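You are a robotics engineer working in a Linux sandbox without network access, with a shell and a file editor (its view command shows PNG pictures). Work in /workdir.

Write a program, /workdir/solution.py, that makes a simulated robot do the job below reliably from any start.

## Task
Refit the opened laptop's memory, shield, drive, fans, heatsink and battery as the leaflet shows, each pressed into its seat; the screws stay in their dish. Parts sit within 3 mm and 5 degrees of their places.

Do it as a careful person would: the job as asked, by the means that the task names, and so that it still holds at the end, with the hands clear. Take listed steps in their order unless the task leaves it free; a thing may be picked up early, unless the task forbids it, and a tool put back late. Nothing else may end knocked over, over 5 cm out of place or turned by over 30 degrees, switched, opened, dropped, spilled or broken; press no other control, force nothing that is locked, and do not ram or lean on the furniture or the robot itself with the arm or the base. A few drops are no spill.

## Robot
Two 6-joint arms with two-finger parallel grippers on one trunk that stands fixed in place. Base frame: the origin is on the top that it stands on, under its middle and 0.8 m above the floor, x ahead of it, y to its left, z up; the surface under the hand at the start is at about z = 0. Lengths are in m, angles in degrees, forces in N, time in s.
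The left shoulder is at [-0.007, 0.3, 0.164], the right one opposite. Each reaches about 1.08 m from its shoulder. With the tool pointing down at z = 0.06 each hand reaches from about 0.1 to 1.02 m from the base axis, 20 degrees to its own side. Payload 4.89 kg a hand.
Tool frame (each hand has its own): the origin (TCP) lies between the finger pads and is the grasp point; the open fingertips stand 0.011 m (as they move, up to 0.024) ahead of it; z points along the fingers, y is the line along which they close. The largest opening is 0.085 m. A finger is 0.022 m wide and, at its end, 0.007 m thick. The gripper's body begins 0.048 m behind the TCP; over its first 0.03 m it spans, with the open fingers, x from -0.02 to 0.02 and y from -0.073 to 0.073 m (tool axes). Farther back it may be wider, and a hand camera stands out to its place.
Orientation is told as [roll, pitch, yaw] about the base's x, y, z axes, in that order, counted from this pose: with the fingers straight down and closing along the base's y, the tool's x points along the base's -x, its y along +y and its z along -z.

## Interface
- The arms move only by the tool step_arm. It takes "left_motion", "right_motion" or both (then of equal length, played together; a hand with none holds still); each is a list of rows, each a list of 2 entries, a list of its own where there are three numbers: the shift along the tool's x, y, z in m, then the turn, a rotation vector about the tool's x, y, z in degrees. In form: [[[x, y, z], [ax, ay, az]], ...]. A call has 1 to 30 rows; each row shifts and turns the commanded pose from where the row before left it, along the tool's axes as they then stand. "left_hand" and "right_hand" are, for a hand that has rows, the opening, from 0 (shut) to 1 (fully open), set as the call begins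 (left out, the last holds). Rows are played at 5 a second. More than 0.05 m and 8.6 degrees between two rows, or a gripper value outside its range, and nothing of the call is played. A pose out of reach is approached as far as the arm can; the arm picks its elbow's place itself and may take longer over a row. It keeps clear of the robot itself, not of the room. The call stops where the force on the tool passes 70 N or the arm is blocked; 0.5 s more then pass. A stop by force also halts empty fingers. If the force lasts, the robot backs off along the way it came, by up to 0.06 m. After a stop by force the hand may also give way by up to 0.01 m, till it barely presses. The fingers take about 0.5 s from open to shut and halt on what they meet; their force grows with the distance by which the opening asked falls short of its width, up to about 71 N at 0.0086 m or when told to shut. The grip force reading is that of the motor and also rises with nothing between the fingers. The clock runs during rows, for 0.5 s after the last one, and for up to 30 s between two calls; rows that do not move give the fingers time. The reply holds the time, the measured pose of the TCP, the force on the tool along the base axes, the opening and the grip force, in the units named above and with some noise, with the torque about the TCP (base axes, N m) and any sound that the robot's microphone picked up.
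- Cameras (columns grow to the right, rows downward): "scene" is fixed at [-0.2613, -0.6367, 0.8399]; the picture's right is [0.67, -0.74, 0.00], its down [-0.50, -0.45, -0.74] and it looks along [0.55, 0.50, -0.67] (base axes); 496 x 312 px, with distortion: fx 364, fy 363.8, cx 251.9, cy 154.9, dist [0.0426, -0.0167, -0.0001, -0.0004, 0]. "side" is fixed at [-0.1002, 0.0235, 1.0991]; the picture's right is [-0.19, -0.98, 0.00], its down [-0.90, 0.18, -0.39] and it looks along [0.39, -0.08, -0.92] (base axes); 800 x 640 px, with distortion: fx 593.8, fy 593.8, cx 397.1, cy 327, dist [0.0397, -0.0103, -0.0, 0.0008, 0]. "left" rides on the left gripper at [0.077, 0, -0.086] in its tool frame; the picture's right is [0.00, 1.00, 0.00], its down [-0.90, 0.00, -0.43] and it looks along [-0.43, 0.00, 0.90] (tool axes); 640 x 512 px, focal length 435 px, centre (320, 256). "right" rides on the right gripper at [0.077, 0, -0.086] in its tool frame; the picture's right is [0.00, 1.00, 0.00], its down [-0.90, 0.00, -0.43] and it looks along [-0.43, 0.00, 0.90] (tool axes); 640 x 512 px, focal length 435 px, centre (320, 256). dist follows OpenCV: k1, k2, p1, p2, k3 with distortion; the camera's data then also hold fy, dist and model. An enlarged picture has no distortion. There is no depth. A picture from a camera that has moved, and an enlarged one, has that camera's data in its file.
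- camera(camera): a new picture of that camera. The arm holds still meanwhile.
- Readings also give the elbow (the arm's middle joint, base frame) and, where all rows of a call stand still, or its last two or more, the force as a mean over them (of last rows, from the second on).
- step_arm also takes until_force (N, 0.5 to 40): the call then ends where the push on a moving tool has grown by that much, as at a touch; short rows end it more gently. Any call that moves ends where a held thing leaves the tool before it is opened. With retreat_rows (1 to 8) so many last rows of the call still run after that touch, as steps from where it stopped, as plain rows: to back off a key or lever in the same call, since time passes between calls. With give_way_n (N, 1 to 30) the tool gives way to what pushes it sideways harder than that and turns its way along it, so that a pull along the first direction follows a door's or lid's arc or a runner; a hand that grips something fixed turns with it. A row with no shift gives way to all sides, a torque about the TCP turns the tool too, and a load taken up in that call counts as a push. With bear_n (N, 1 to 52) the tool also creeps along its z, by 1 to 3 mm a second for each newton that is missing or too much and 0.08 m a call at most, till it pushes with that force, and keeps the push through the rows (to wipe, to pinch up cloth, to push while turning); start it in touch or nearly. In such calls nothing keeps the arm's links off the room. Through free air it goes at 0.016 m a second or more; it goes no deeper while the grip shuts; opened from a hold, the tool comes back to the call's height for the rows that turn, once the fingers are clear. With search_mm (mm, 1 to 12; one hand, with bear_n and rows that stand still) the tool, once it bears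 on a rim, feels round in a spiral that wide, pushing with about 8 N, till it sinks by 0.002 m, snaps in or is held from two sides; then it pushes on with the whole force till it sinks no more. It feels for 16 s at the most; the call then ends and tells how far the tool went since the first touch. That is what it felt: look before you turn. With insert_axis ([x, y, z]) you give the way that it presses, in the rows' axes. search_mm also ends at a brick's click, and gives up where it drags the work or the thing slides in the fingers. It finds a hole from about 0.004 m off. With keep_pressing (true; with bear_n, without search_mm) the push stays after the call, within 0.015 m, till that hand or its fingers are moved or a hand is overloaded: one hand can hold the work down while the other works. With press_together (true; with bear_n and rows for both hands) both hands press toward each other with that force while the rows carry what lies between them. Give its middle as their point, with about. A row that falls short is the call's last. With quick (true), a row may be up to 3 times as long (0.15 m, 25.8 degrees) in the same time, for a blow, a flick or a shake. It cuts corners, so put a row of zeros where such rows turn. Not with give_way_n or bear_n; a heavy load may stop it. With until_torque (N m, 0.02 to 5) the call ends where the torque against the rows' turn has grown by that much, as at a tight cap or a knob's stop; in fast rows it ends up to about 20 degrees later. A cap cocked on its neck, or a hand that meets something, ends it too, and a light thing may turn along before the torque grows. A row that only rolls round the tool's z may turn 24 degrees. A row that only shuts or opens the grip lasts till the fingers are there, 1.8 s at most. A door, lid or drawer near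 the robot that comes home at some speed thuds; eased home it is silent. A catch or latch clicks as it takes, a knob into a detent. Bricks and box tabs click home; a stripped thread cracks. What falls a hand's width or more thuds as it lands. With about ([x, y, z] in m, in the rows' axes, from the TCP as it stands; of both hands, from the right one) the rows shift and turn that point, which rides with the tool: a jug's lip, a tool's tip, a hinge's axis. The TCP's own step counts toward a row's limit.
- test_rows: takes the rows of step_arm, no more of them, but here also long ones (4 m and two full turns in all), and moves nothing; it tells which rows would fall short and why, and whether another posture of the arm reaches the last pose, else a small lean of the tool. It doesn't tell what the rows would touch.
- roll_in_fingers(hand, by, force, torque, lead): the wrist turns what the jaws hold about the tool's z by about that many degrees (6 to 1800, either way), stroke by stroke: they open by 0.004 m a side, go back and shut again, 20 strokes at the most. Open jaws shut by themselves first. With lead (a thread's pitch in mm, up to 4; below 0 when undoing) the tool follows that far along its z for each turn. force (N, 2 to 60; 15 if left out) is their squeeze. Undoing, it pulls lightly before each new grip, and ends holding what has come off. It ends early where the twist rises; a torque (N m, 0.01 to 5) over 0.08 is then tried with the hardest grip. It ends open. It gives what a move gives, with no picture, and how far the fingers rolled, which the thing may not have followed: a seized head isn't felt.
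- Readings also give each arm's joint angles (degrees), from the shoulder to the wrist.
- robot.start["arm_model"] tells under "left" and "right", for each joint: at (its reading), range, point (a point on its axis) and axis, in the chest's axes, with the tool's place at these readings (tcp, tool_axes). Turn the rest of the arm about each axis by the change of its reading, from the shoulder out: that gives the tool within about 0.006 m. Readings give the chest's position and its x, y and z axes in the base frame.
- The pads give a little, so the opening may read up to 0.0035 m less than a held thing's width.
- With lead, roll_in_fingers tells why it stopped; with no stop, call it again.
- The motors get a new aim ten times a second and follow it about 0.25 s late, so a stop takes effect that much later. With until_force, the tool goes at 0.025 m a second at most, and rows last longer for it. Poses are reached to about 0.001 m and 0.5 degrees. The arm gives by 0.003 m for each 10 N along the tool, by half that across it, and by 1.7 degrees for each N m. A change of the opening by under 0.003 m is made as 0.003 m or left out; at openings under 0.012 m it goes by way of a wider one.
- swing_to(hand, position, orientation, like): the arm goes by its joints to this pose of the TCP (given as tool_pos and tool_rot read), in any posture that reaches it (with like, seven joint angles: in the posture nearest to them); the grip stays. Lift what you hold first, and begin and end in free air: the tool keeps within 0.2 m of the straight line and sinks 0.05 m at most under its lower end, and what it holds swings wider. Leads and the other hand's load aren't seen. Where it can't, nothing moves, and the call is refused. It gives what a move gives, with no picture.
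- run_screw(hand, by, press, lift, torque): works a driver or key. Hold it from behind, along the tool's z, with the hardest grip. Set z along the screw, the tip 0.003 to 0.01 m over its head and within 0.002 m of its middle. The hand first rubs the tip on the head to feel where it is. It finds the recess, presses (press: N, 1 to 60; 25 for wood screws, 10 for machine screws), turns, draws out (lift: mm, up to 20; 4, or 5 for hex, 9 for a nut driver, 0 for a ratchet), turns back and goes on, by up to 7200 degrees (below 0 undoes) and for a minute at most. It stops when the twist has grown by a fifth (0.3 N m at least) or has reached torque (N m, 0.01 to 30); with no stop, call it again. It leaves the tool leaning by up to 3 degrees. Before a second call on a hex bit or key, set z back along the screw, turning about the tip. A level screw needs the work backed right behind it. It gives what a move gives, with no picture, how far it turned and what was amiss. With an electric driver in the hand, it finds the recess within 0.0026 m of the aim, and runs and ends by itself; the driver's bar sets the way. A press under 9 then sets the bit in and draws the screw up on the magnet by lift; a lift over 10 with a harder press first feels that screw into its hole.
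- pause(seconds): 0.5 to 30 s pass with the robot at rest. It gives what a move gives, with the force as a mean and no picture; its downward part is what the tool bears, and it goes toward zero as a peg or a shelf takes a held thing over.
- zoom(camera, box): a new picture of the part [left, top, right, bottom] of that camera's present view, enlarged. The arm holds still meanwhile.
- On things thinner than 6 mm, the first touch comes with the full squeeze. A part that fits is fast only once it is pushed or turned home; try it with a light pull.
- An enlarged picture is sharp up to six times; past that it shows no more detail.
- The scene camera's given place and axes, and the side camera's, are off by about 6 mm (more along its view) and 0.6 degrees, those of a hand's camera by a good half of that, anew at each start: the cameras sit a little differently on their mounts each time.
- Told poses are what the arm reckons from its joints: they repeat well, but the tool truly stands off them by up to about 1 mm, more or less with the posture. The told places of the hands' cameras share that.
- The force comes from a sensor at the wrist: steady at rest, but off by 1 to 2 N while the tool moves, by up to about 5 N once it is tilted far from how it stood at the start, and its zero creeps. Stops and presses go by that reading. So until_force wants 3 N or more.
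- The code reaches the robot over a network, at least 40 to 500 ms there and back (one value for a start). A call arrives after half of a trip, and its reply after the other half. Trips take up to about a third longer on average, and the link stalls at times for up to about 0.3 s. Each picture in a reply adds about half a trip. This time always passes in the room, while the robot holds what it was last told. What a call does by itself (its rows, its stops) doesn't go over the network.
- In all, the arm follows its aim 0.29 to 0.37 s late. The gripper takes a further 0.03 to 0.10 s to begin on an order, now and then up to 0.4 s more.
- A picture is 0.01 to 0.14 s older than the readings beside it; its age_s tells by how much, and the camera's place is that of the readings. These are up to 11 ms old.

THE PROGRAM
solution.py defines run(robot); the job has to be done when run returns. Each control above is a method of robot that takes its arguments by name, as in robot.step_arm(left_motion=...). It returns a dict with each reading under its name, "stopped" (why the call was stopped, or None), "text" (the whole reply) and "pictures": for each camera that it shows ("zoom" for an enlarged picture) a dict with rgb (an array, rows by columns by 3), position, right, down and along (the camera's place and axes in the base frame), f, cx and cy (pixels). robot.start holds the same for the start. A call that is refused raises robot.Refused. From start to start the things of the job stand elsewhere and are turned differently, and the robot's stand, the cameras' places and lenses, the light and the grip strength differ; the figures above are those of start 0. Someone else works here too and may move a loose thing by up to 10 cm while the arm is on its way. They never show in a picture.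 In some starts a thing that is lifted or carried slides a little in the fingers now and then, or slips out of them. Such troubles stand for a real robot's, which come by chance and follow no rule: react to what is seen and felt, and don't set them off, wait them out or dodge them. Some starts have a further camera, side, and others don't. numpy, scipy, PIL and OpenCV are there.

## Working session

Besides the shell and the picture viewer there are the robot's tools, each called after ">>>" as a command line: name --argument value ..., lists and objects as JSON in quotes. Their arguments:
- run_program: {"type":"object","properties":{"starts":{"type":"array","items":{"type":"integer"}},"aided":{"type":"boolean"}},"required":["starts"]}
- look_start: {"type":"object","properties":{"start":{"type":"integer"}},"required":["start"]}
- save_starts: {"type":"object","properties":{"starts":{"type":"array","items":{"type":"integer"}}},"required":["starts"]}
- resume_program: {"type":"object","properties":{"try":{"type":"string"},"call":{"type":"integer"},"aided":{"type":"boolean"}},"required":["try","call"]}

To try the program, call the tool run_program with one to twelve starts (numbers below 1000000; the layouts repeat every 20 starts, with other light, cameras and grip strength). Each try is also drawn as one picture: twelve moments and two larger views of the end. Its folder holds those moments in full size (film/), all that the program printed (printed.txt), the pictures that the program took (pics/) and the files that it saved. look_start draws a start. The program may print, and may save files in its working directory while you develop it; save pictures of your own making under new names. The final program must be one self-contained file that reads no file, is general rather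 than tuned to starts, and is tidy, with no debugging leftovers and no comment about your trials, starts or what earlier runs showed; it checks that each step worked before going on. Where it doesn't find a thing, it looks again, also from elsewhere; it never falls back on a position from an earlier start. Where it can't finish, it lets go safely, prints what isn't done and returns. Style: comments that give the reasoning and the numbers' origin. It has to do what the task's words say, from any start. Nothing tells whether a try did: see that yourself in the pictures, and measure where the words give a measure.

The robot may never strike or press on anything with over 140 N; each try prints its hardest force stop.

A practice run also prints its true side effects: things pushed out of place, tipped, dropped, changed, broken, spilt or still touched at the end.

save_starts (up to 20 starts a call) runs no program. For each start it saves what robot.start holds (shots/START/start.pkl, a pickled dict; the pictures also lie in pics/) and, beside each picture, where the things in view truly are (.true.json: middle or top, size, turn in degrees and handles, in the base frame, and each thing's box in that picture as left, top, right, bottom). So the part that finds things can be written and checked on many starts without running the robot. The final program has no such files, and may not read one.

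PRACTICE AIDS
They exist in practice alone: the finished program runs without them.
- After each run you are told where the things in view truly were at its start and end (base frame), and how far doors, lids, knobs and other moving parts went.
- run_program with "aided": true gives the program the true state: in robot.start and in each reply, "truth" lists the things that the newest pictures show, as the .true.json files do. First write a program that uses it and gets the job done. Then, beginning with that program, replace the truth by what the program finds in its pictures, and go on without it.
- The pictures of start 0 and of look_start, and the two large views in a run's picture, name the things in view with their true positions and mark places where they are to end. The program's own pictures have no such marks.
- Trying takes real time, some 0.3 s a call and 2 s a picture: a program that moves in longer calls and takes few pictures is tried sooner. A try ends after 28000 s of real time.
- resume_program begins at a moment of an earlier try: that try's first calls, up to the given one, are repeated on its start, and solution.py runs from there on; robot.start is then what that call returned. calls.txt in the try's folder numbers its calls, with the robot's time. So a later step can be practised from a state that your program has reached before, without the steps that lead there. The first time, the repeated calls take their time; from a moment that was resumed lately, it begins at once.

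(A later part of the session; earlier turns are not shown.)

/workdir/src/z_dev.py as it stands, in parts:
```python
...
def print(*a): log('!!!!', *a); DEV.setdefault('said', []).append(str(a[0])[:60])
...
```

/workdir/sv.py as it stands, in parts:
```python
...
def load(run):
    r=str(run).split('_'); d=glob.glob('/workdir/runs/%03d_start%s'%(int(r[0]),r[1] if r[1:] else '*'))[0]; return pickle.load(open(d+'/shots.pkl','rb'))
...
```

```bash
cd /workdir && cat src/d_arm.py
```

```text
# ---------------------------------------------------------------- the arms
# A hand's frame is its tool frame turned half round y: z points up the fingers, and yaw 0, lean 0 is straight down.

TO_TOOL = np.array([-1, 1, -1])
STILL = [[0, 0, 0], [0, 0, 0]]
OPEN, FINGER = 0.085, 0.022  # the widest opening, and a finger's breadth
TOUCH = 3.5  # N, just over the force reading's error in motion
CAMERA = np.array([-0.077, 0, 0.086])  # the hand camera's place in the hand's frame
UPPER_ARM, FOREARM = 0.425, 0.392  # from the arm model
SHORTEST, LONGEST = 0.166, 0.79  # from shoulder to wrist: the elbow folds to 164 degrees, and is not to be stretched
BERTH = 0.1  # the robot keeps a hand's camera and knuckles this far from the middle of a column or shoulder
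PARKED = 165  # heading of the idle arm: 5 degrees short of its stop, with its shoulder turned away from the bench
# A shelf hangs over the bench from this x and z on; the wrist's joints are 0.06 m thick round their middles.
SHELF, ROOM = np.array([0.5, 0.48]), 0.08
CLEAR = 0.09  # TCP height at which the empty fingers pass over everything on the bench


class Link:
    """The line to the robot: its latest readings, and every sound so far."""

    def __init__(self, robot):
        self.robot, self.now, self.sounds = robot, robot.start, []

    def call(self, name, **arguments):
        try:
            reply = getattr(self.robot, name)(**arguments)
        except self.robot.Refused as refusal:
            raise Trouble(f'{name} was refused: {refusal}') from refusal
        self.now = {**self.now, **reply}
        for text in reply['text'].splitlines():
            if text.startswith('heard'):
                self.sounds += re.findall('snap|pop', text)
        return reply


class Arm:
    def __init__(self, link, name):
        self.link, self.name = link, name
        self.side = 1 if name == 'left' else -1
        start = link.robot.start
        bases = {hand: np.add(start['chest position'], model['point'][0]) for hand, model in start['arm_model'].items()}
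        self.base, self.other_base = bases[name], bases['right' if name == 'left' else 'left']
        self.mount, self.calibrated = np.eye(4), False

    def read(self, what):
        return self.link.now[f'{self.name}_{what}']

    @property
    def pose(self):
        return leaning(self.read('tool_pos'), *self.read('tool_rot')[::-1])

    @property
    def width(self):
        return self.read('grip_width')

    @property
    def tip(self):
        return carry(self.pose, -UP * tip_ahead(self.width))

    def look(self):
        picture = self.link.call('camera', camera=self.name)['pictures'][self.name]
        return View(picture, self.mount, self.pose, self.width)

    def posture(self, pose):
        """What a pose needs: the heading of the arm's plane, the span from shoulder to wrist, and room by the shelf.

        From the arm model: the wrist is 0.242 m up the hand, 0.134 m beside the arm's plane, on a 0.1 m link.
        """
        wrist = carry(pose, UP * 0.242) - self.base
        heading = np.arctan2(wrist[1], wrist[0]) + self.side * np.arcsin(min(1, 0.134 / np.hypot(*wrist[:2])))
        ahead = np.array([np.cos(heading), np.sin(heading), 0])
        link = np.cross(np.cross(UP, ahead), pose[:3, 2])
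        bend = wrist - 0.1 * link / np.linalg.norm(link)
        reach = ahead * (bend @ ahead) + UP * bend[2]
        span = np.linalg.norm(reach)
        along = np.clip((UPPER_ARM ** 2 - FOREARM ** 2 + span ** 2) / (2 * span), 0, UPPER_ARM)
        elbow = (along * reach + np.sqrt(UPPER_ARM ** 2 - along ** 2) * np.cross(reach, np.cross(UP, ahead))) / span
        joints = self.base + np.vstack([wrist, bend, np.linspace(elbow, reach, 7)])
        room = np.linalg.norm(np.maximum(SHELF - joints[:, ::2], 0), axis=1).min()
        return np.degrees(heading), span if bend @ ahead > 0.05 else 0., room

    def crowded(self, pose, width):
        """The base of the arm whose column or shoulder, 0.138 m to its side, the hand would come too close to."""
        hand = carry(pose, [CAMERA, (0, 0.03 + width / 2, 0.05), (0, -0.03 - width / 2, 0.05)])
        for base, bearing in ((self.base, self.posture(pose)[0] - 90 * self.side),
                              (self.other_base, (90 - PARKED) * self.side)):
            body = np.linspace([base, base], [base * [1, 1, 0], carry(level(base, bearing), (0.138, 0, 0))], 8)
            if np.linalg.norm(hand[:, None] - body.reshape(-1, 3), axis=2).min() < BERTH:
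                return base

    def reaches(self, pose, width=OPEN):
        heading, span, room = self.posture(pose)
        return (SHORTEST + 0.004 < span < LONGEST and abs(wrap(yaw_of(pose) - heading)) < 165 and room > ROOM + 0.004
                and self.crowded(pose, width + 0.006) is None)

    def unwound(self, pose):
        """Position, yaw, lean and roll, with the yaw counted as the last joint has to turn for it."""
        roll, lean, yaw = Rotation.from_matrix(pose[:3, :3]).as_euler('xyz', degrees=True)
        heading = self.posture(pose)[0]
        return np.r_[pose[:3, 3], heading + wrap(yaw - heading), lean, roll]

    def rows(self, rows, width=None, **options):
        """Plays the rows; gives why the robot stopped them, or None."""
        if width is not None:
            options[f'{self.name}_hand'] = float(np.clip(width / OPEN, 0, 1))
        for first in range(0, len(rows), 30):
            stopped = self.link.call('step_arm', **{f'{self.name}_motion': rows[first:first + 30]}, **options)['stopped']
            if stopped:
                return stopped

    def row(self, shift, turn=(0, 0, 0)):
        """The row for a shift and a turn along the base's axes."""
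        return [(TO_TOOL * (np.asarray(step) @ self.pose[:3, :3])).tolist() for step in (shift, turn)]

    def follow(self, poses, width=None, **options):
        start = self.pose
        steps = [inverse(a) @ b for a, b in zip([start] + poses, poses)]
        rows = [[(TO_TOOL * step[:3, 3]).tolist(), (TO_TOOL * turn_of(step)).tolist()] for step in steps]
        stopped = self.rows(rows + [STILL], width, **options) or ''
        # Out of reach the arm falls short without a word, so its arrival is checked.
        if np.linalg.norm((self.pose - poses[-1])[:3, 3]) < 0.005:
            return
        if 'left the tool' in stopped:
            raise Slip('the load shifted')
        if stopped:
            back = (start - self.pose)[:3, 3]
            self.shift(back * min(1, 0.03 / (np.linalg.norm(back) + MM)))
        raise Trouble(f'the {self.name} hand did not arrive: {stopped or "out of reach"}')

    def ease(self, pose, width):
        """Shifts a pose, a millimetre at a time, until the shelf, the robot's body and the arm's length allow it."""
        for _ in range(300):
            _, span, room = self.posture(pose)
            base = self.base if span < SHORTEST else self.crowded(pose, width)
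            if room < ROOM:
                way = np.array([-1., 0, -1])
            elif base is not None:
                way = (pose[:3, 3] - base) * [1, 1, 0]
            elif span > LONGEST + 0.015:
                way = (self.base - pose[:3, 3]) * [1, 1, 0]
            else:
                break
            pose = frame(MM * way / np.linalg.norm(way)) @ pose
        return pose

    def move(self, goal, width=None, stride=0.03, **options):
        """A move that is as straight as the arm allows."""
        start, end = self.unwound(self.pose), self.unwound(goal)
        count = max(np.linalg.norm((end - start)[:3]) / stride, np.linalg.norm((end - start)[3:]) / (200 * stride))
        steps = np.linspace(start, end, int(count) + 2)[1:]
        self.follow([self.ease(leaning(step[:3], *step[3:]), width or self.width) for step in steps], width, **options)

    def travel(self, goal, height, width=None, stride=0.03):
        """Up, across with the TCP at least this high, and down; the fingers change their opening up there."""
        for pose in self.pose, goal:
            if pose[2, 3] < height - 0.005:
                self.move(raised(pose, height - pose[2, 3]), width if pose is goal else None, stride)
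        self.move(goal, width, stride)

    def settle(self, goal):
        """The last millimetres: the arm takes aims in whole millimetres and half degrees, so only those are asked."""
        for _ in range(4):
            shift = np.round((goal - self.pose)[:3, 3] / (1.05 * MM)) * MM
            turn = np.round(turn_of(goal @ inverse(self.pose)) / 0.55) * 0.5
            if not (shift.any() or turn.any()):
                return
            self.rows([self.row(shift, turn), STILL])

    def descend(self, goal):
        """To a pose close over something: in line with it first, then down, and no farther than a touch."""
        above = raised(goal, self.pose[2, 3] - goal[2, 3])
        if np.linalg.norm((above - self.pose)[:2, 3]) > 0.002 or np.linalg.norm(turn_of(above @ inverse(self.pose))) > 1:
            self.move(above, stride=0.006)
        if not self.lower(self.pose[2, 3] - goal[2, 3], 0.003):
            self.settle(goal)

    def shift(self, way, stride=0.01, width=None, **options):
        count = int(np.linalg.norm(way) / stride) + 1
        return self.rows([self.row(np.divide(way, count))] * count, width, **options)

    def lower(self, depth, stride=0.001):
        """Straight down by whole millimetres; gives whether it touched something on the way."""
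        return depth > 0.5 * MM and bool(self.shift(-UP * round(depth, 3), stride, until_force=TOUCH))

    def bearing(self, force):
        """The options with which rows keep up a downward push."""
        return {'bear_n': force, 'insert_axis': self.row(-UP)[0]}

    def push(self, force):
        """Under load the arm spreads outward with 0.3 of the force; giving way keeps that from dragging the work."""
        self.rows([STILL] * 8, give_way_n=2, **self.bearing(force))

    def fingers(self, width):
        self.rows([STILL] * 3, width)

    def around(self, radius, bearing, height=0.28):
        return level(carry(level(self.base * [1, 1, 0], bearing), (radius, 0, height)), bearing)

    def swing(self, bearing):
        """Round its own base on a tight circle, which stays in front of the shelf and above the bench's things."""
        start = np.degrees(np.arctan2(*(self.pose[:2, 3] - self.base[:2])[::-1]))
        height = max(self.pose[2, 3], 0.12)
        self.travel(self.around(0.3, start, height), height, OPEN)
        self.move(self.around(0.3, start))
        self.follow([self.around(0.3, step) for step in np.linspace(start, bearing, int(abs(bearing - start) / 7) + 2)[1:]])

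    def park(self):
        """Out to its side, so that the other arm can work right up to this one's base."""
        self.swing(125 * self.side)
        self.move(self.around(0.45, (PARKED - 17) * self.side))  # at this radius the arm heads 17 degrees farther round

    def unpark(self):
        self.swing(0)

    def draw_back(self):
        """Away from the shelf, level, and outward so that the hands do not meet."""
        back = self.pose[0, 3] - 0.32
        if back > 0:
            self.shift(np.array([-back, 0.4 * back * self.side, 0]), 0.03)

    def lookouts(self, point, distance, yaws, leans):
        """The poses in reach from which the point shows above the fingers."""
        poses = [leaning((0, 0, 0), yaw, lean) for lean in leans for yaw in yaws]
        for pose in poses:
            # The upper middle of the picture lies 14 degrees ahead of the fingers' direction.
            pose[:3, 3] = point - carry(pose, CAMERA + distance * np.array([0.24, 0, -0.97]))
        return [pose for pose in poses if self.reaches(pose)]
```

```bash
cd /workdir && cat src/c_vision.py && cat src/z_dev.py && cat res.py mk.sh last.sh lg.sh goon.py
```

```text
# ---------------------------------------------------------------- seeing

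class View:
    """A picture from a hand camera, in which drawings can be searched for and measured."""

    def __init__(self, picture, mount, hand, width):
        self.rgb = cv2.GaussianBlur(picture['rgb'].astype(np.float32), (0, 0), 0.7)
        self.slopes = [cv2.Sobel(self.rgb, -1, *way, scale=1 / 8) for way in ((1, 0), (0, 1))]
        # Most of a picture is plain, so its lower quartile of slopes is the camera's grain.
        self.faint = max(1.0, 3 * np.percentile(np.hypot(*self.slopes).mean(2), 25))
        axes = np.stack([picture['right'], picture['down'], picture['along']], 1)
        self.told = frame(picture['position'], Rotation.from_matrix(axes).as_rotvec(degrees=True))
        self.mount = mount  # the camera's true place on the hand; shared, so calibrating mends old views too
        self.focal = picture['f']
        self.centre = np.array([picture['cx'], picture['cy']]) - 0.5
        self.clear = np.zeros(self.rgb.shape[:2], np.uint8)
        self.clear[3:-3, 3:-3] = 1
        for side in (-1, 1):
            finger = [(x, side * y, z) for x in (-0.012, 0.012) for y in (width / 2, width / 2 + 0.008)
                      for z in (-tip_ahead(width), 0.02)]
            knuckle = [(x, side * y, 0.025) for x in (-0.015, 0.015) for y in (0.4 * width, width / 2 + 0.045)]
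            self.block(self.clear, cv2.convexHull(np.float32(self.pixels(hand, finger + knuckle)))[:, 0])

    @property
    def camera(self):
        return self.told @ self.mount

    def pixels(self, pose, points):
        seen = carry(inverse(self.camera) @ pose, points)
        return self.centre + self.focal * seen[..., :2] / np.maximum(seen[..., 2:], 0.01)

    @staticmethod
    def block(mask, corners):
        corners = [np.int32(np.round(corners))]
        cv2.fillPoly(mask, corners, 0)
        cv2.polylines(mask, corners, True, 0, 7)

    def mask(self, covers):
        """The pixels that neither the fingers nor the (drawing, pose) pairs in covers hide."""
        mask = self.clear.copy()
        for drawing, pose in covers:
            self.block(mask, self.pixels(pose, drawing.outline))
        return mask

    @staticmethod
    def sample(image, pixels, how=cv2.INTER_LINEAR):
        return cv2.remap(image, np.float32(pixels), None, how)

    def colours(self, pose, x0, x1, y0, y1):
        """Red, green and blue at 49 spots of a patch (mm) on a thing's top."""
        spots = np.stack(np.broadcast_arrays(np.linspace(x0, x1, 7)[None], np.linspace(y0, y1, 7)[:, None], 0), -1)
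        return self.sample(self.rgb, self.pixels(pose, spots * MM)).reshape(-1, 3) + 1

    def search(self, drawing, guess, radius, turn, covers=(), count=1):
        """The likeliest poses within radius and turn of the guess, best first.

        The picture is laid flat at the thing's height, and its edge directions are correlated with the
        drawing's. Clutter has no favourite direction and sums to nothing, whatever the light.
        """
        pixel = (self.camera[2, 3] - guess[2, 3]) / self.focal
        cell = max(pixel, np.clip(radius / 8, drawing.size / 120, max(drawing.size / 40, 0.002)))
        half, span, fine = int(drawing.size / cell) + 2, int(radius / cell) + 1, round(cell / pixel)
        cells = 2 * (half + span) + 1
        axis = ((np.arange(cells * fine) + 0.5) / fine - cells / 2) * cell
        grid = np.stack(np.broadcast_arrays(axis[None], axis[:, None], np.median(drawing.points[:, 2])), -1)
        pixels = self.pixels(level(guess[:3, 3]), grid)
        flat = self.sample(self.rgb, pixels)
        slope = cv2.Sobel(flat, -1, 1, 0, scale=1 / 8) + 1j * cv2.Sobel(flat, -1, 0, 1, scale=1 / 8)
        power = (abs(slope) ** 2).mean(2) + (2 * self.faint) ** 2
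        maps = np.dstack([slope.mean(2) / np.sqrt(power), (slope ** 2).mean(2) / power]).view(np.float32)
        maps *= self.sample(self.mask(covers), pixels, cv2.INTER_NEAREST)[..., None]
        maps = cv2.GaussianBlur(cv2.resize(maps, (cells, cells), interpolation=cv2.INTER_AREA), (0, 0), 0.6)
        size = [fft.next_fast_len(cells)] * 2
        spectra = fft.fft2(maps.view(np.complex64).transpose(2, 0, 1), size)

        steps = int(np.radians(turn) * drawing.size / (1.5 * cell)) + 1
        yaws = np.linspace(-turn, turn, 2 * steps + 1)
        best, best_yaw = np.zeros((2, 2 * span + 1, 2 * span + 1))
        for yaw in yaws:
            axes = (level((0, 0, 0), yaw) @ guess)[:3, :3]
            spots = np.round(drawing.points @ axes[:2].T / cell).astype(int) + half
            outward = drawing.normals @ (axes[0] + 1j * axes[1])
            wanted = np.c_[-drawing.tones * outward, (drawing.tones == 0) * outward ** 2]
            pattern = np.zeros((2, 2 * half + 1, 2 * half + 1), np.complex64)
            np.add.at(pattern, (slice(None), spots[:, 1], spots[:, 0]), wanted.T)
            score = fft.ifft2((spectra * fft.fft2(pattern, size).conj()).sum(0)).real[:2 * span + 1, :2 * span + 1]
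            best_yaw[score > best] = yaw
            best = np.maximum(best, score)

        poses = []
        while len(poses) < count and best.max() > 0:
            row, column = np.unravel_index(best.argmax(), best.shape)
            pose = level((0, 0, 0), best_yaw[row, column]) @ guess
            pose[:3, 3] = guess[:3, 3] + cell * np.array([column - span, row - span, 0])
            # A wide search is coarse, too coarse to start a fit from.
            poses += self.search(drawing, pose, 2 * cell, 2 * (yaws[1] - yaws[0]), covers) if span > 16 else [pose]
            cv2.circle(best, (int(column), int(row)), 8, 0, -1)
        return poses

    def anywhere(self, drawing, height, count):
        """The likeliest poses in the whole picture, for a thing at about this height."""
        eye, way = self.camera[:3, 3], self.camera[:3, :3] @ [0, -0.2, 1]
        return self.search(drawing, level(eye + way * (height - eye[2]) / way[2]), 0.75 * eye[2], 180, count=count)

    def match(self, drawing, pose, reach, mask):
        """Looks across each drawn edge, reach pixels either way, for the edge in the picture.

        Gives the drawn points in sight, where each is seen, the way across it, and which were found.
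        """
        points = drawing.points.copy()
        eye = (inverse(pose) @ self.camera)[:3, 3]
        # Where a side wall faces the camera, the outline that shows is its lower edge.
        points[:, 2] -= drawing.walls * (((eye - points) * drawing.normals).sum(1) > 0)
        pixels = self.pixels(pose, points)
        sight = self.sample(mask, pixels[None], cv2.INTER_NEAREST)[0] > 0
        points, pixels, tones = points[sight], pixels[sight], drawing.tones[sight, None]
        if not sight.any():
            return points, pixels, pixels, sight[sight]
        along = self.pixels(pose, points + MM * np.cross(UP, drawing.normals[sight])) - pixels
        along /= np.linalg.norm(along, axis=1, keepdims=True)
        across = along[:, ::-1] * [-1, 1]
        offsets = np.arange(-reach - 1., reach + 2)
        rungs = pixels[:, None] + offsets[:, None] * across[:, None]
        slopes = np.stack([sum(self.sample(image, rungs + k * along[:, None], cv2.INTER_CUBIC) for k in (-2, 0, 2))
                           for image in self.slopes], -1) / 3
        rise, crosswise = (np.einsum('nkcd,nd->nkc', slopes, way) for way in (across, along))
        strength = np.where(tones, -tones * rise.mean(2), np.sqrt((rise ** 2).mean(2)))
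        before, here, after = strength[:, :-2], strength[:, 1:-1], strength[:, 2:]
        peaks = (here > before) & (here >= after) & (here > self.faint + 2 * abs(crosswise[:, 1:-1]).mean(2))
        merit = peaks * np.sqrt(abs(here)) * np.exp(-(offsets[1:-1] / (reach + 1)) ** 2)
        pick = np.arange(len(points)), merit.argmax(1)
        bend = np.minimum(before - 2 * here + after, -1e-6)[pick]
        shift = offsets[1:-1][pick[1]] + np.clip(0.5 * (before - after)[pick] / bend, -0.5, 0.5)
        return points, pixels + shift[:, None] * across, across, merit[pick] > 0


def fit(drawing, guess, views, covers=(), play=(0.002, 1.), whole=0.2):
    """Refines a pose by least squares over the edges; gives it with the share of them that fit.

    play is how far height (m) and tilt (degrees) are expected to differ from the guess. A few edges fit
    anywhere, so the share is counted out of at least the part whole of the drawing, in sight or not.
    """
    spread = [0.02, 0.02, play[0], play[1], play[1], 20.]
    masks = [view.mask(covers) for view in views]

    def posed(x):
        return guess @ frame(*np.split(x * spread, 2))

    def misses(x):
        pose = posed(x)
        return np.concatenate([((view.pixels(pose, points) - seen) * across).sum(1)[found]
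                               for view, (points, seen, across, found) in zip(views, matches)])

    def costs(x):
        # Stray edges count less and less; neighbouring points err together, so ten count as one.
        miss = misses(x) / (0.3 * reach)
        return np.r_[miss / (1 + miss ** 2) ** 0.4 / np.sqrt(10), x]

    x = np.zeros(6)
    for reach in (6, 4, 3, 2, 2):
        matches = [view.match(drawing, posed(x), reach, mask) for view, mask in zip(views, masks)]
        x = least_squares(costs, x, method='lm', max_nfev=50).x
    in_sight = sum(len(match[0]) for match in matches)
    return posed(x), (abs(misses(x)) < 1).sum() / max(in_sight, whole * len(drawing.points) * len(views))


def locate(drawing, guess, views, radius, turn, covers=(), **options):
    """The best fit near the guess, and its share: from the guess itself and from what a search turns up."""
    starts = [guess] + views[-1].search(drawing, guess, radius, turn, covers, count=2)
    found = [fit(drawing, start, views, covers, **options) for start in starts]
    # Long straight edges fit all along their length, so the guess is left only for something clearly better.
    return max(found, key=lambda item: item[1] + 0.02 * (item is found[0]))




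# ======================================================================== development only
import pickle, time as _time, traceback
np.set_printoptions(precision=2, suppress=True, linewidth=170)
DEV = dict(n=0, link=None, shots={}, states={}, cpu=0)
NAMES = {id(v): k for k, v in list(globals().items()) if isinstance(v, Drawing)}
def ps(T): return 'None' if T is None else '(%.2f %.2f %.2f | %.2f %.2f %.2f)' % (*T[:3, 3] * 1000, *turn_of(T))
import builtins
def log(*a):
    with open('log.txt', 'a') as f: builtins.print('%3d %6.1f' % (DEV['n'], DEV['link'].now['time_s'] if DEV['link'] else 0), *a, file=f)
def print(*a): log('!!!!', *a); DEV.setdefault('said', []).append(str(a[0])[:60])
def _wrap(owner, name, after):
    old = getattr(owner, name) if not isinstance(owner, dict) else owner[name]
    def new(*a, **k):
        r = old(*a, **k); after(r, *a, **k); return r
    if isinstance(owner, dict): owner[name] = new
    else: setattr(owner, name, new)
def _call(r, link, name, **k):
    if DEV.get('job'): DEV['states'][DEV['n']] = snapshot(DEV['job'])
    DEV['n'] += 1; DEV['link'] = link; DEV['truth'] = r.get('truth') or DEV.get('truth')
    notes = [l[:90] for l in r['text'].split('\n') if l.startswith(('heard', 'stopped'))]
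    if name == 'step_arm':
        h = 'left' if 'left_motion' in k else 'right'
        if notes or 'bear_n' in k or 'until_force' in k or (h + '_hand' in k and not np.any(k[h + '_motion'])):
            T = leaning(r[h + '_tool_pos'], *r[h + '_tool_rot'][::-1])
            log('   ', h, {x: round(v, 3) for x, v in k.items() if isinstance(v, (int, float))}, 'tip', carry(T, -UP * tip_ahead(r[h + '_grip_width'])) * 1000, r[h + '_tool_rot'],
                'F', r[h + '_contact_force'], 'w', r[h + '_grip_width'], r[h + '_grasp_force'], [n[:22] + n[30:62] if n.startswith('stopped in') else n for n in notes] or '')
    if name == 'camera':
        DEV['pic'] = r['pictures'][k['camera']]
_wrap(Link, 'call', _call)
_wrap(Job, '__init__', lambda r, job, robot: DEV.update(job=job, link=job.link))
BY = {p.name: p for p in PARTS}
def snapshot(job):
    return pickle.dumps(dict(laptop=job.laptop, places={p.name: T for p, T in job.places.items()}, seated={p.name: T for p, T in job.seated.items()},
        sounds=list(job.link.sounds), arm=job.arm.name, arms={a.name: (a.mount, a.calibrated) for a in job.arms}))
def restore(robot, state, n):
    robot.start.setdefault('arm_model', {h: dict(point=[[0.06, y, -0.1639]]) for h, y in (('left', 0.42), ('right', -0.42))})
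    job, s = Job(robot), pickle.loads(state); DEV['n'] = n
    job.laptop = s['laptop']; job.places = {BY[k]: T for k, T in s['places'].items()}; job.seated = {BY[k]: T for k, T in s['seated'].items()}
    job.link.sounds += s.get('sounds', ['snap'] * len(job.seated)); DEV['ns'] = len(job.link.sounds)
    for a in job.arms:
        a.mount[:], a.calibrated = s['arms'][a.name]
        if a.name == s['arm']: job.arm = a
    return job
def truth(*names):
    for t in DEV['truth'] or []:
        if any(n in t['name'] for n in names) and 'blue' not in t['name']: log('   TRUE', t['name'], t['centre'], t.get('yaw'), t.get('tilt'), t.get('foot_top_z'))
def _look(v, arm):
    v.n = DEV['n']
    DEV['shots'][v.n] = dict(jpg=cv2.imencode('.png', DEV['pic']['rgb'])[1], cam={k: x for k, x in DEV['pic'].items() if k != 'rgb'}, arm=arm.name, hand=arm.pose, width=arm.width, mount=arm.mount.copy(), truth=DEV['truth'], fits=[])
_wrap(Arm, 'look', _look)
def _locate(r, drawing, guess, views, radius, turn, covers=(), **k):
    log('  locate', NAMES[id(drawing)], [v.n for v in views], ps(r[0]), '%.2f' % r[1], 'moved', ps(inverse(guess) @ r[0]))
    for v in views: DEV['shots'][v.n]['fits'].append(dict(name=NAMES[id(drawing)], pose=r[0], share=r[1], guess=guess, views=[v.n for v in views], covers=[(NAMES[id(d)], T) for d, T in covers], options=k, radius=radius, turn=turn))
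_wrap(globals(), 'locate', _locate)
_wrap(Bench, 'spot_laptop', lambda r, job, v: log('  spot laptop', v.n, ps(r)))
_wrap(Bench, 'spot_part', lambda r, job, part, v: log('  spot', part.name, v.n, ps(r)))
_wrap(Arm, 'push', lambda r, arm, f: DEV.setdefault('pushes', []).append('%d:%.2f%s' % (f, DEV['job'].height() * 1000, '' if DEV.get('ns', 0) == len(arm.link.sounds) else str(arm.link.sounds[DEV.get('ns', 0):]))) or DEV.update(ns=len(arm.link.sounds)))
_wrap(Job, 'touch', lambda r, job, part, spot: DEV.update(pushes=['t:%.2f%s' % (job.height() * 1000, job.link.sounds[DEV.get('ns', 0):] or '')], ns=len(job.link.sounds)))
_wrap(Job, 'press', lambda r, job, part, spot: log('PRESSED', part.name, np.multiply(spot, 1000), job.arm.name, job.arm.read('tool_rot')[1], *DEV['pushes'], job.link.sounds[DEV['ns']:] or ''))
_wrap(Bench, 'calibrate', lambda r, job, g: log('calibrated', r, job.arm.name, ps(job.arm.mount), 'laptop', ps(job.laptop)))
_wrap(Job, 'sight_both', lambda r, job, part, held: log(' offset', part.name, ps(job.offset(part, job.arm.pose @ r)), 'held', ps(r)))
_wrap(Job, 'inspect', lambda r, job, part: (log(' INSPECT', part.name, job.arm.name, ps(r[1])), truth(TRUE[part.name])))
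_wrap(Job, 'refit', lambda r, job, part: log('==== SEATED', part.name, ps(inverse(part.seat) @ job.seated[part])))
TRUE = {'memory': 'memory module', 'drive': 'teal ssd', 'shield': 'shield', 'brown fan': 'brown cool', 'black fan': 'black cool', 'heatsink': 'heatsink', 'battery': 'laptop battery'}
for _n in ('slide', 'pick', 'place'):
    def _pre(old, n=_n):
        def new(job, part, *a): log('>>', n, part.name); return old(job, part, *a)
        return new
    setattr(Job, _n, _pre(getattr(Job, _n)))
def peek(job, name, point, yaw, lean, dist=0.14, k=3):
    arm = job.arm; P = carry(job.laptop, np.multiply(point, MM))
    pose = leaning((0, 0, 0), yaw, lean); pose[:3, 3] = P - carry(pose, CAMERA + dist * np.array([0.24, 0, -0.97]))
    if not arm.reaches(pose): log('peek out of reach', name); return
    arm.travel(pose, 0.06, OPEN); v = arm.look(); u = v.pixels(np.eye(4), P)
    box = [int(u[0] - 320 / k), int(u[1] - 256 / k), int(u[0] + 320 / k), int(u[1] + 256 / k)]
    cv2.imwrite('z_%s.png' % name, job.link.call('zoom', camera=arm.name, box=box)['pictures']['zoom']['rgb'][..., ::-1])
def probe(job, point, yaw=0, forces=(8,), back=True):
    arm = job.arm; goal = level(carry(job.laptop, np.multiply(point, MM)) + UP * tip_ahead(0), yaw_of(job.laptop) + yaw)
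    arm.travel(raised(goal, 0.02), 0.06, 0); arm.descend(raised(goal, 0.006)); arm.lower(0.012); z = [arm.tip[2] * 1000]; h = len(job.link.sounds)
    done = []
    for f in forces:
        arm.push(f) if f <= 52 else arm.rows([arm.row(-UP * MM)] * 4 + [STILL] * 4); z.append(arm.tip[2] * 1000); z.append('F%.0f' % arm.read('contact_force')[2]); new = job.link.sounds[h:]; z += new; h = len(job.link.sounds)
        if new[-1:] == ['snap']: break
        done.append(f)
    for f in [x for x in done[::-1] if x < 50] + [2]:
        arm.push(f); z.append(arm.tip[2] * 1000); z += job.link.sounds[h:]; h = len(job.link.sounds)
    arm.shift(UP * 0.02, 0.005); log('PROBE', point, ['%.2f' % x if not isinstance(x, str) else x for x in z], job.link.sounds[h:])
def drag(job, point, ways, yaw=0, force=6):
    arm = job.arm; goal = level(carry(job.laptop, np.multiply(point, MM)) + UP * tip_ahead(0), yaw_of(job.laptop) + yaw)
    arm.travel(raised(goal, 0.02), 0.06, 0); arm.descend(raised(goal, 0.006)); arm.lower(0.012); t0 = arm.tip; out = []
    for w in [(0, 0)] + ways + [None]:
        if w is None: arm.push(2)
        else: arm.rows([arm.row(np.multiply((*w, 0), MM))] + [STILL] * 3, **arm.bearing(force))
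        d = (arm.tip - t0) * 1000; F = arm.read('contact_force'); out.append('%.1f,%.1f z%.2f F%.1f,%.1f,%.0f' % (d[0], d[1], arm.tip[2] * 1000, *F))
    arm.shift(UP * 0.02, 0.005); log('PROBE drag', point, ' | '.join(out))
def pinch(job, spot, width, ways, force=4, z=0.014):
    arm = job.arm; P = flat(job.places[BY['heatsink']]); p = carry(P, np.multiply((*spot, 0), MM)); p[2] = z + tip_ahead(width * MM)
    goal = level(p, yaw_of(P) + 90)
    arm.travel(raised(goal, 0.02), 0.06, (width + 5) * MM); arm.descend(raised(goal, 0.006)); arm.descend(goal); arm.fingers((width - 3) * MM); t0 = arm.tip; out = ['w %.1f g %.0f off %s' % (arm.width * 1000, arm.read('grasp_force'), (arm.pose - goal)[:3, 3] * 1000)]
    for w in [(0, 0)] + ways + [None]:
        if w is None: arm.push(1.5)
        else: arm.rows([arm.row(np.multiply((*w, 0), MM))] + [STILL] * 3, **arm.bearing(force))
        d = (arm.tip - t0) * 1000; F = arm.read('contact_force'); out.append('%.1f,%.1f z%.2f F%.1f,%.1f,%.0f' % (d[0], d[1], arm.tip[2] * 1000, *F))
    arm.fingers(arm.width + 0.003); arm.shift(UP * 0.02, 0.005); log('PROBE pinch', spot, ' | '.join(out))
def height(job, pts, yaw=0):
    arm = job.arm; out = []
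    for i, point in enumerate(pts):
        goal = level(carry(job.laptop, np.multiply((*point, 19), MM)) + UP * tip_ahead(0), yaw_of(job.laptop) + yaw)
        arm.travel(goal, 0.06, 0) if i == 0 else arm.move(goal, stride=0.015)
        arm.lower(0.014); t = carry(inverse(job.laptop), arm.tip) * 1000; out.append('%.0f,%.0f: %.1f' % (t[0], t[1], arm.tip[2] * 1000)); arm.shift(UP * (0.02 - arm.tip[2]))
    log('PROBE h', yaw, ' | '.join(out))
def tap(job, part, spot):
    job.touch(part, np.multiply(spot, MM)); h = job.height() * 1000; job.arm.shift(UP * 0.01); log('TAP', spot, '%.2f' % h, job.link.sounds[DEV['ns']:]); return h
def sweep(job, part, start, way, z, yaw=0):
    """start: fingertip middle in the seat's frame"""
    arm = job.arm; S = job.laptop @ part.seat; p = carry(S, np.multiply((*start, 0), MM)); p[2] = z * MM + tip_ahead(0)
    goal = level(p, yaw_of(S) + yaw); arm.travel(raised(goal, 0.012), 0.06, 0); arm.descend(goal); out = []
    for w in [(0, 0)] + way:
        arm.rows([arm.row(np.multiply((*w, 0), MM)), STILL]); t = carry(inverse(S), arm.tip) * 1000
        out.append('%.1f,%.1f z%.1f F%.1f,%.1f,%.1f' % (t[0], t[1], arm.tip[2] * 1000, *arm.read('contact_force')) + str(job.link.sounds[DEV['ns']:] or '')); DEV['ns'] = len(job.link.sounds)
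    arm.rows([arm.row(np.multiply((*way[0], 0), -MM))]); arm.shift(UP * 0.015); log('SWEEP', ' | '.join(out))
_run = run
def run(robot):
    t = _time.time()
    try:
        globals().get('dev_run', _run)(robot)
    except Exception:
        log(traceback.format_exc(limit=-4)); builtins.print(traceback.format_exc(limit=0)[-150:])
    DEV['states'][DEV['n']] = snapshot(DEV['job'])
    pickle.dump(DEV['shots'], open('shots.pkl', 'wb')); pickle.dump(DEV['states'], open('states.pkl', 'wb'))
    job = DEV['job']
    builtins.print('real %.0f s; %d troubles; ' % (_time.time() - t, len(DEV.get('said', []))) + ''.join(x[0] for x in job.link.sounds), len(job.seated), 'seated')
# res.py RUN CALL < body : builds solution.py that goes on from that call with the job's state
import sys,pickle,glob,os,textwrap
r,call=sys.argv[1].split('_'),int(sys.argv[2]); d=glob.glob('/workdir/runs/%03d_start%s'%(int(r[0]),r[1] if r[1:] else '*'))[0]
st=pickle.load(open(d+'/states.pkl','rb'))[call]
open('/workdir/extra.py','w').write('\ndef dev_run(robot):\n    job = restore(robot, %r, %d); arm = job.arm\n'%(st,call)+textwrap.indent(sys.stdin.read(),'    '))
os.system('/workdir/mk.sh dev extra.py'); print(os.path.relpath(d,'/workdir'),call)
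#!/bin/sh
# mk.sh            final program;  mk.sh dev [extra.py]  with logging
cd /workdir
cat src/a_head.py src/b_draw0.py src/b_draw1.py src/c_vision.py src/d_arm.py src/e_job.py > solution.py
[ -n "$1" ] && cat src/z_dev.py $2 >> solution.py
python3 -c "import solution"
#!/bin/sh
cd /workdir; date; for d in $(ls -d runs/$(ls runs | tail -1 | cut -c1-3)_*); do echo "== $d"; grep -v "  locate \|TRUE\| tip \[\|  spot${1:+\|$1}" $d/log.txt | sed 's/^ *\([0-9]*\) *[0-9.]* */\1 /; s/  */ /g' | cut -c1-${W:-260}; done
#!/bin/sh
# lg.sh RUN_startS [from] [to] : the main lines of the log;  with V=1 also the moves
f=$(ls /workdir/runs/*$1/log.txt)
if [ -n "$V" ]; then pat="  locate "; else pat="  locate \|TRUE\| tip \[\| offset "; fi
( [ -n "$L" ] && cat $f || grep -v "$pat" $f; [ -z "$V" ] && grep "heard\|blocked" $f ) | sort -n -s -k1,1 | awk -v a=${2:-0} -v b=${3:-99999} '$1+0>=a && $1+0<=b' | sed 's/^ *\([0-9]*\) *[0-9.]* */\1 /; s/ROW[0-9]*he force on the tool changed by*/touch/; s/stopped in row [0-9]* (.\{0,8\}he force on the tool changed by*/touch/; s/  */ /g; s/{.until_force.: 3.5}/dn/' | cut -c1-170

def dev_run(robot):
    job = Job(robot); job.begin()
    for part in PARTS:
        try: job.refit(part)
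        except Trouble as t: print(t)
```

```bash
cd /workdir && cat src/b_draw0.py src/b_draw1.py; ls runs | tail -20; cat sv.py
```

```text
# ---------------------------------------------------------------- drawings of the things

BRIGHT, DARK, EITHER = 1, -1, 0  # the inside of an edge against what lies outside it


def line(corners, z, tone=EITHER, wall=0., inset=0.):
    """Edge samples (mm) along corners that run anticlockwise round the inside; wall is the drop outside."""
    corners = np.c_[corners, np.full(len(corners), z)]
    rows = []
    for a, b in zip(corners, corners[1:]):
        length = np.linalg.norm(b - a)
        way = (b - a) / length
        outward = np.cross(way, UP)
        count = max(1, round((length - 2) / 1.5) + 1)
        for s in np.linspace(1, length - 1, count):  # 1.5 mm apart, and clear of the blurred corners
            rows.append([*(a + s * way - inset * outward), *outward, tone, wall])
    return rows


def box(x0, x1, y0, y1, z, tone=EITHER, wall=0.):
    return line([(x0, y0), (x1, y0), (x1, y1), (x0, y1), (x0, y0)], z, tone, wall)


def ring(x, y, r, z, tone=EITHER):
    angles = np.linspace(0, 2 * np.pi, max(12, round(4 * r)), endpoint=False)
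    return [[x + r * c, y + r * s, z, c, s, 0, tone, 0] for c, s in zip(np.cos(angles), np.sin(angles))]


def fan(corners):
    """A fan's dark housing, the paler top plate just inside that, and the hub."""
    return [line(corners, 0, DARK, 6), line(corners, 0, BRIGHT, inset=0.9), ring(0, 0, 13.1, -0.5, BRIGHT)]


class Drawing:
    """The edges by which a thing is known, and the outline of what it covers."""

    def __init__(self, edges, outline=None):
        rows = np.concatenate(edges)
        self.points, self.normals = rows[:, :3] * MM, rows[:, 3:6]
        self.tones, self.walls = rows[:, 6], rows[:, 7] * MM
        self.size = np.linalg.norm(self.points, axis=1).max()
        flat = cv2.convexHull(np.float32(rows[:, :2]))[:, 0] if outline is None else np.array(outline)
        self.outline = np.c_[flat, np.zeros(len(flat))] * MM


# All in mm, measured from pictures of the things themselves. The laptop's origin is on the bench under its
# middle, x from the hinges to the battery bay, y to the left. A part's origin is on its top face, and its axes
# are the laptop's once it is seated.
LAPTOP = Drawing([
    # memory bed and its pad, processors, a strip between them, the drive's socket
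    box(-96.3, -53.3, -7.8, 67.5, 9.9, BRIGHT), box(-76.8, -60.9, -0.1, 59.8, 10, DARK),
    box(-41.9, -17.7, 14.1, 51.2, 9.7), box(-69.4, -42.2, -59.8, -32.7, 9.6),
    box(-72.1, -39.7, -12.8, -11.5, 10.6, BRIGHT), box(-123, -99.8, 35.7, 40.6, 13.7, DARK, 4),
    # screw bosses and screws
    *(ring(x, y, 2.3, 12, BRIGHT) for x, y in (
        (-13.2, 58.7), (-10.2, 21.8), (-45.6, -5.5), (-27.7, -50.7), (-56.5, -79.4), (-76.4, -31),
        (-70.4, 130), (13.7, -140.6), (-8.4, -76.9), (-110.9, -44.4))),
    ring(13.8, 11.8, 4.3, 10.5, BRIGHT), ring(13.4, -63.9, 4.1, 10.6, BRIGHT), ring(-70.6, 109.5, 3.6, 10.4, BRIGHT),
    # chips and plugs
    box(-5.1, 2.4, 70.7, 78, 10.2, DARK), box(-3.4, 3.7, -34.4, -27.2, 10.2, DARK),
    box(-5.7, 0.7, -12.4, -6.5, 10.3, DARK), box(-19.7, -13.8, -70.7, -65.5, 10.2, DARK),
    box(-114.3, -107.1, 54.7, 62.1, 10.2, DARK), box(8.8, 15.1, 50.5, 68.5, 11.8, DARK, 2),
    box(1.1, 6.6, -71.8, -64.4, 11.7, DARK, 2),
    # ribbon cables
    line([(21, 17.1), (58, 16.5)], 8.8, BRIGHT), line([(58, 27.6), (21, 27.8)], 8.9, BRIGHT),
    line([(40.5, 88), (40.7, 155)], 8.3, BRIGHT), line([(34.4, 155), (34.1, 88)], 8.3, BRIGHT),
    line([(54.9, -159.5), (55, -87.4), (41, -88)], 8.7, BRIGHT), line([(30, -20.6), (61, -20.6)], 8.7, BRIGHT),
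    # labels and brackets
    box(46.5, 58.6, -13.3, -1, 8.8, BRIGHT), box(82.4, 93.7, -162, -151.8, 8.5, BRIGHT),
    box(77.7, 87.5, 11.3, 21.6, 8.7, BRIGHT), box(51.2, 61.4, -85.6, -64.7, 8, BRIGHT),
    box(-120.4, -108.6, -81.9, -65.5, 11.3, BRIGHT), box(-101.6, -98.3, 71.7, 97, 11.7, BRIGHT),
    box(16.5, 29.1, -163.8, -137.3, 9.6, BRIGHT), line([(32.6, 132), (32.1, 159.7), (19.6, 159.5)], 9.1, BRIGHT),
    box(63.3, 84.9, 160.6, 165.6, 11.4, BRIGHT), box(-111.7, -103.2, -100.2, -91.3, 12.5, BRIGHT),
    # the right hinge with its screws, and the corner beside it
    line([(-95.6, -121.2), (-112.8, -120.7), (-112.4, -155.2), (-101.9, -155), (-101.1, -136)], 11.1),
    ring(-107.1, -137.3, 1.9, 11.9, BRIGHT), ring(-104, -131.2, 1.5, 11.6, DARK), ring(-109.5, -144.1, 1.5, 11.6, DARK),
    box(-109.9, -105, -169.2, -164, 10.1, DARK), box(-100.2, -94.7, -139.1, -135.3, 11.2, BRIGHT),
    line([(-83, -175), (-83.1, -165.3), (-96, -165.3), (-96.1, -175)], 13.6),
    # where the green board meets the dark film and the fan bays
    line([(14.2, 98.6), (6.6, 91.3), (-0.5, 86.3), (-8.8, 82.9), (-5.6, 62.7), (3.2, 46), (4.1, -1), (-13.7, -1.8),
          (-14, -12.1), (-21, -11.3), (-26.1, -50.1), (-25.3, -77.4), (-13.4, -78.4), (-3.2, -81.4), (5, -86.6),
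          (11.4, -93.7)], 9.9, BRIGHT),
    line([(-90.2, -155.8), (-91.6, -115.2), (-93.7, -38.1), (-98.1, -37.1), (-97.8, 33.2)], 9.9, BRIGHT),
], outline=[(-127, -181), (127, -181), (127, 181), (-127, 181)])

MEMORY = Drawing([  # board, label, chip, contacts
    line([(-15, -33.8), (15, -33.8), (15, 33.8), (-15, 33.8)], 0, EITHER, 0.8), box(-3.6, 7.6, -14, 27, 0.9, BRIGHT),
    box(-3.9, 8.2, -29.7, -18, 0.8, DARK), box(-15, -12, -32.6, 32.6, 0, BRIGHT)])

DRIVE = Drawing([  # board, sticker, contacts, gilt notch
    box(-10.9, 10.9, -40, 40, 0, EITHER, 0.8), box(3.1, 8.5, -37.2, -31.9, 0, BRIGHT),
    line([(-9.5, 37.6), (10, 37.6)], 0, BRIGHT), line([(4, -40), (2.9, -37), (0, -35.8), (-2.9, -37), (-4, -40)], 0, BRIGHT)])

SHIELD = Drawing([  # can, printed mark
    box(-20.9, 20.9, -37, 37, 0, EITHER, 4), box(-20.8, 20.8, -36.9, 36.9, 0),
    line([(2, -8.7), (8, -9.7), (7.9, -5.4), (2.8, -4.2), (2, -8.7)], 0, DARK)])

BROWN_FAN = Drawing(fan([
    (32.9, 32.9), (-49.5, 31.2), (-50.2, 2.6), (-48.4, -9.2), (-43.7, -18.9), (-37.3, -26.7), (-28, -33),
    (-18.2, -36.2), (-7, -37.4), (4.3, -36.2), (14.8, -32.3), (23.7, -26.2), (29.7, -18.7), (33.2, -10.3),
    (34.1, -2.3), (32.7, 6.3), (29.6, 12.4)]))

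BLACK_FAN = Drawing(fan([
    (31, -17.6), (33.9, -12.4), (35.1, -4.4), (34.7, 4.2), (32.5, 13.5), (26.8, 24.4), (19.8, 30.8), (7.7, 35.6),
    (-4.5, 37.8), (-16.5, 36.8), (-28, 33.3), (-37.7, 26.7), (-45.1, 17.8), (-49.8, 7.8), (-51.2, -1.2),
    (-50.1, -10.9), (-50.4, -32), (32, -34.1)]))

HEATSINK = Drawing([
    # pipes and fins
    line([(-33.7, 164.1), (-40.6, 158.8), (-45.8, 151.4), (-48.5, 142), (-48.8, 109.8), (-46.4, 101.5), (-41.7, 94.1),
          (-9.4, 67.6)], -0.6, DARK, 1.5),
    line([(1, 72), (-35.1, 101.4), (-39, 109.7), (-38.8, 139.2)], -0.6, DARK, 1.5),
    line([(-52.7, -70), (-52, -140.2), (-47.7, -151.8), (-40.6, -160.3), (-32.6, -165.2)], -0.7, DARK, 1.5),
    line([(-32.7, -145.6), (-35.3, -139.3), (-36.4, -74.4), (-34.8, -69.9)], -0.4, DARK, 1.5),
    line([(-30.8, 151.6), (49, 153)], -0.3, DARK, 5), line([(56.3, 152.6), (56.5, 170.6)], 0.2, DARK),
    line([(55.2, -168), (55.2, -155)], 0.3, DARK),
    # the pipes' flat tops, which still show inside the dark laptop
    line([(8.5, 69.2), (10.2, -14.9), (8.8, -21.3), (4.6, -26.9), (-42.8, -55.2), (-48.7, -61.6), (-51.6, -70),
          (-51, -136.9), (-49, -146.8), (-41.7, -157.9), (-29.8, -165.6)], -0.6, BRIGHT),
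    line([(-46.1, -85.5), (-46.3, -70.5), (-43.7, -63.5), (-38.9, -58.9), (7.7, -31), (13.2, -24.5), (15.8, -16.4),
          (14.3, 69.2)], -0.4, BRIGHT),
    line([(-12.5, -49), (-35.3, -62), (-40.7, -67.4), (-42.6, -74.7), (-42.3, -85.5)], -0.5, BRIGHT),
    line([(-28.6, -150.4), (-34.2, -144.7), (-36.5, -137.1), (-37.5, -73.3), (-34.8, -67.5), (-9.9, -53.1)],
         -0.4, BRIGHT),
    line([(50.4, -162.9), (-23.1, -161.4)], -0.9, BRIGHT), line([(50.4, -154.3), (-23.1, -152.9)], -0.8, BRIGHT),
    line([(50.8, 171.7), (-22, 167.2)], 0.3, BRIGHT),
    # plates and spring arms
    line([(-7.3, 64.7), (-10.4, 55.5), (-8.7, 2)], -2.3, DARK, 0.5),
    line([(-4.2, -10.5), (-35, -11.7), (-35.2, -25.4)], -2.6, DARK, 0.5),
    line([(-42.6, -35.2), (-56.6, -35.5), (-55.9, -67.5)], -2.2, DARK, 0.5),
    line([(-14.9, -76.8), (-3.6, -61.9), (8.2, -53.8)], -1.6, DARK, 0.5),
    line([(12.9, -54), (13.3, -61.7), (29, -61.6), (29.6, -12.9), (21.8, -12.8)], -2.3, DARK, 0.5),
    line([(21.9, 0), (40.8, 0.6), (40.8, 47.4), (19.9, 46.5)], -2.3, DARK, 0.5),
    line([(19.7, 64.2), (19.2, 73.9), (2.8, 72.5)], -2.3, DARK, 0.5),
    # label, black pads, copper ring
    box(-48.6, -38.3, -137.6, -86.3, 0.7, BRIGHT), box(-6.5, -1.5, -17.5, -10.7, -1.9, DARK),
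    box(-42.8, -37.5, 139.1, 145, 0, DARK), ring(27.6, 23.4, 3.5, -1, BRIGHT),
], outline=[(57, 176), (-34, 176), (-49, 145), (-49, 103), (-10, 66), (-11, -10), (-35, -11), (-57, -35), (-53, -145),
            (-33, -178), (57, -178), (57, -146), (-35, -143), (-35, -72), (-19, -82), (12, -58), (30, -62), (30, 0),
            (41, 0), (41, 47), (20, 74), (1, 73), (-38, 106), (-38, 148), (57, 151)])

BATTERY = Drawing([  # body, label, plug
    box(-31, 31, -142, 142, 0, DARK, 6), box(-15.3, 15.1, -130.3, -93.5, 0, BRIGHT),
    box(-57.3, -52.9, 54.8, 70.8, -2.7, BRIGHT),
    # In the hand its ends are out of sight: the lead's white wire and the marks between the cells stand in for them.
    line([(-52, 61.5), (-42, 60.9), (-32, 58.7)], -1.8, BRIGHT), line([(-32, 60.9), (-42, 63.1), (-52, 63.7)], -1.8, BRIGHT),
    *(line([(x, y + side * 0.55), (x - side * 6, y + side * 0.55)], 0, DARK)
      for y in (-71, 71) for side in (-1, 1) for x in (side * 3 - 27.5, side * 3 + 27.5)),
], outline=[(31, 142), (-31, 142), (-31, 71), (-58, 71), (-58, 53), (-31, 53), (-31, -142), (31, -142)])


035_start2
036_start12
037_start12
038_start12
039_start12
040_start12
041_start12
042_start12
043_start12
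044_start12
045_start12
046_start12
047_start12
048_start12
049_start12
050_start2
051_start2
052_start12
053_start12
054_start12
# show views of a run with their fits:  sv.py run n1 n2 ... [-c crop] [-k scale]
import sys,pickle,glob,cv2,numpy as np
import dv
from dv import *
def load(run):
    r=str(run).split('_'); d=glob.glob('/workdir/runs/%03d_start%s'%(int(r[0]),r[1] if r[1:] else '*'))[0]; return pickle.load(open(d+'/shots.pkl','rb'))
def view_of(s,mount=None):
    p=dict(s['cam']); p['rgb']=cv2.imdecode(s['jpg'],1)
    return View(p,s['mount'] if mount is None else mount,s['hand'],s['width'])
if __name__=='__main__':
    a=sys.argv[1:]; raw='-r' in a; crop='-c' in a; k=2
    if '-k' in a: k=float(a[a.index('-k')+1]); del a[a.index('-k'):a.index('-k')+2]
    a=[x for x in a if x[0]!='-']; S=load(a[0]); ims=[]
    for n in map(int,a[1:]):
        s=S[n]; v=view_of(s); im=cv2.resize(np.uint8(255*(cv2.imdecode(s['jpg'],1)/255)**0.75),None,fx=k,fy=k,interpolation=cv2.INTER_CUBIC)[...,::-1].copy()
        if not raw:
            for f in s['fits']:
                im=overlay(v,getattr(dv,f['name']),f['pose'],k,[(getattr(dv,d),T) for d,T in f['covers']],im)
        ims.append(im)
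    mont(ims,'v/a.png',min(len(ims),2 if len(ims)<5 else 3),None,a[1:])
```

```bash
cd /workdir && ./lg.sh 053_start12 | tail -30; python3 - <<'EOF'
import pickle
st=pickle.load(open('runs/053_start12/states.pkl','rb'))
s=pickle.loads(st[425]); print(s['sounds'], list(s['seated']), s['arm'], list(s['places']))
EOF
```

```text
332 TAP (18, 163, 0.3) 18.33 []
341 TAP (18, -161, 0.3) 15.33 []
355 SWEEP 30.0,143.6 z16.5 F-1.3,-0.6,0.9 | 29.3,144.5 z16.5 F-0.9,-0.1,1.0 | 29.2,145.4 z16.3 F-0.7,0.1,1.0 | 29.4,146.3 z16.3 F-1.0,0.2,1.1 | 29.7,147.4 z16.3 F-0.5,0.0
360 INSPECT heatsink left (0.06 -0.30 2.28 | 0.81 -0.55 -0.19)
365 TAP (18, 163, 0.3) 18.23 []
372 TAP (18, -161, 0.3) 15.61 []
383 left {'give_way_n': 2, 'bear_n': 10} tip [325.18 53.54 15.83] [0.1, 1.0, 0.2] F [1.0, -1.4, 9.7] w 0.0 51.6 ['heard: pop']
385 PRESSED heatsink [12.5 5. 0.2] left 1.3 t:17.13 10:16.31 25:16.19 50:15.76 25:15.80 10:15.64['pop'] 2:16.29 
390 INSPECT heatsink left (-0.14 -0.46 2.27 | 0.71 -0.01 -0.00)
404 PRESSED heatsink [ 18. 163. 0.3] left 0.5 t:16.91 10:16.27 25:15.23 50:13.79 25:14.03 10:14.37 2:15.63 
409 INSPECT heatsink left (0.04 0.59 1.14 | 0.33 0.29 -0.04)
415 left {'give_way_n': 2, 'bear_n': 25} tip [325.27 54.57 14.43] [-0.3, 0.3, 0.1] F [-2.0, 0.0, 24.5] w 0.0 51.4 ['heard: snap']
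420 PRESSED heatsink [12.5 5. 0.2] left 1.9 t:15.71 10:15.49 25:14.37['snap'] 50:13.97 25:14.17 10:14.31 2:14.48 
425 INSPECT heatsink left (0.20 0.19 -0.11 | 0.29 0.13 -0.09)
['snap', 'snap', 'snap', 'snap', 'snap', 'pop', 'snap'] ['memory', 'drive', 'shield', 'brown fan', 'black fan'] left ['memory', 'drive', 'shield', 'brown fan', 'black fan', 'heatsink']
```

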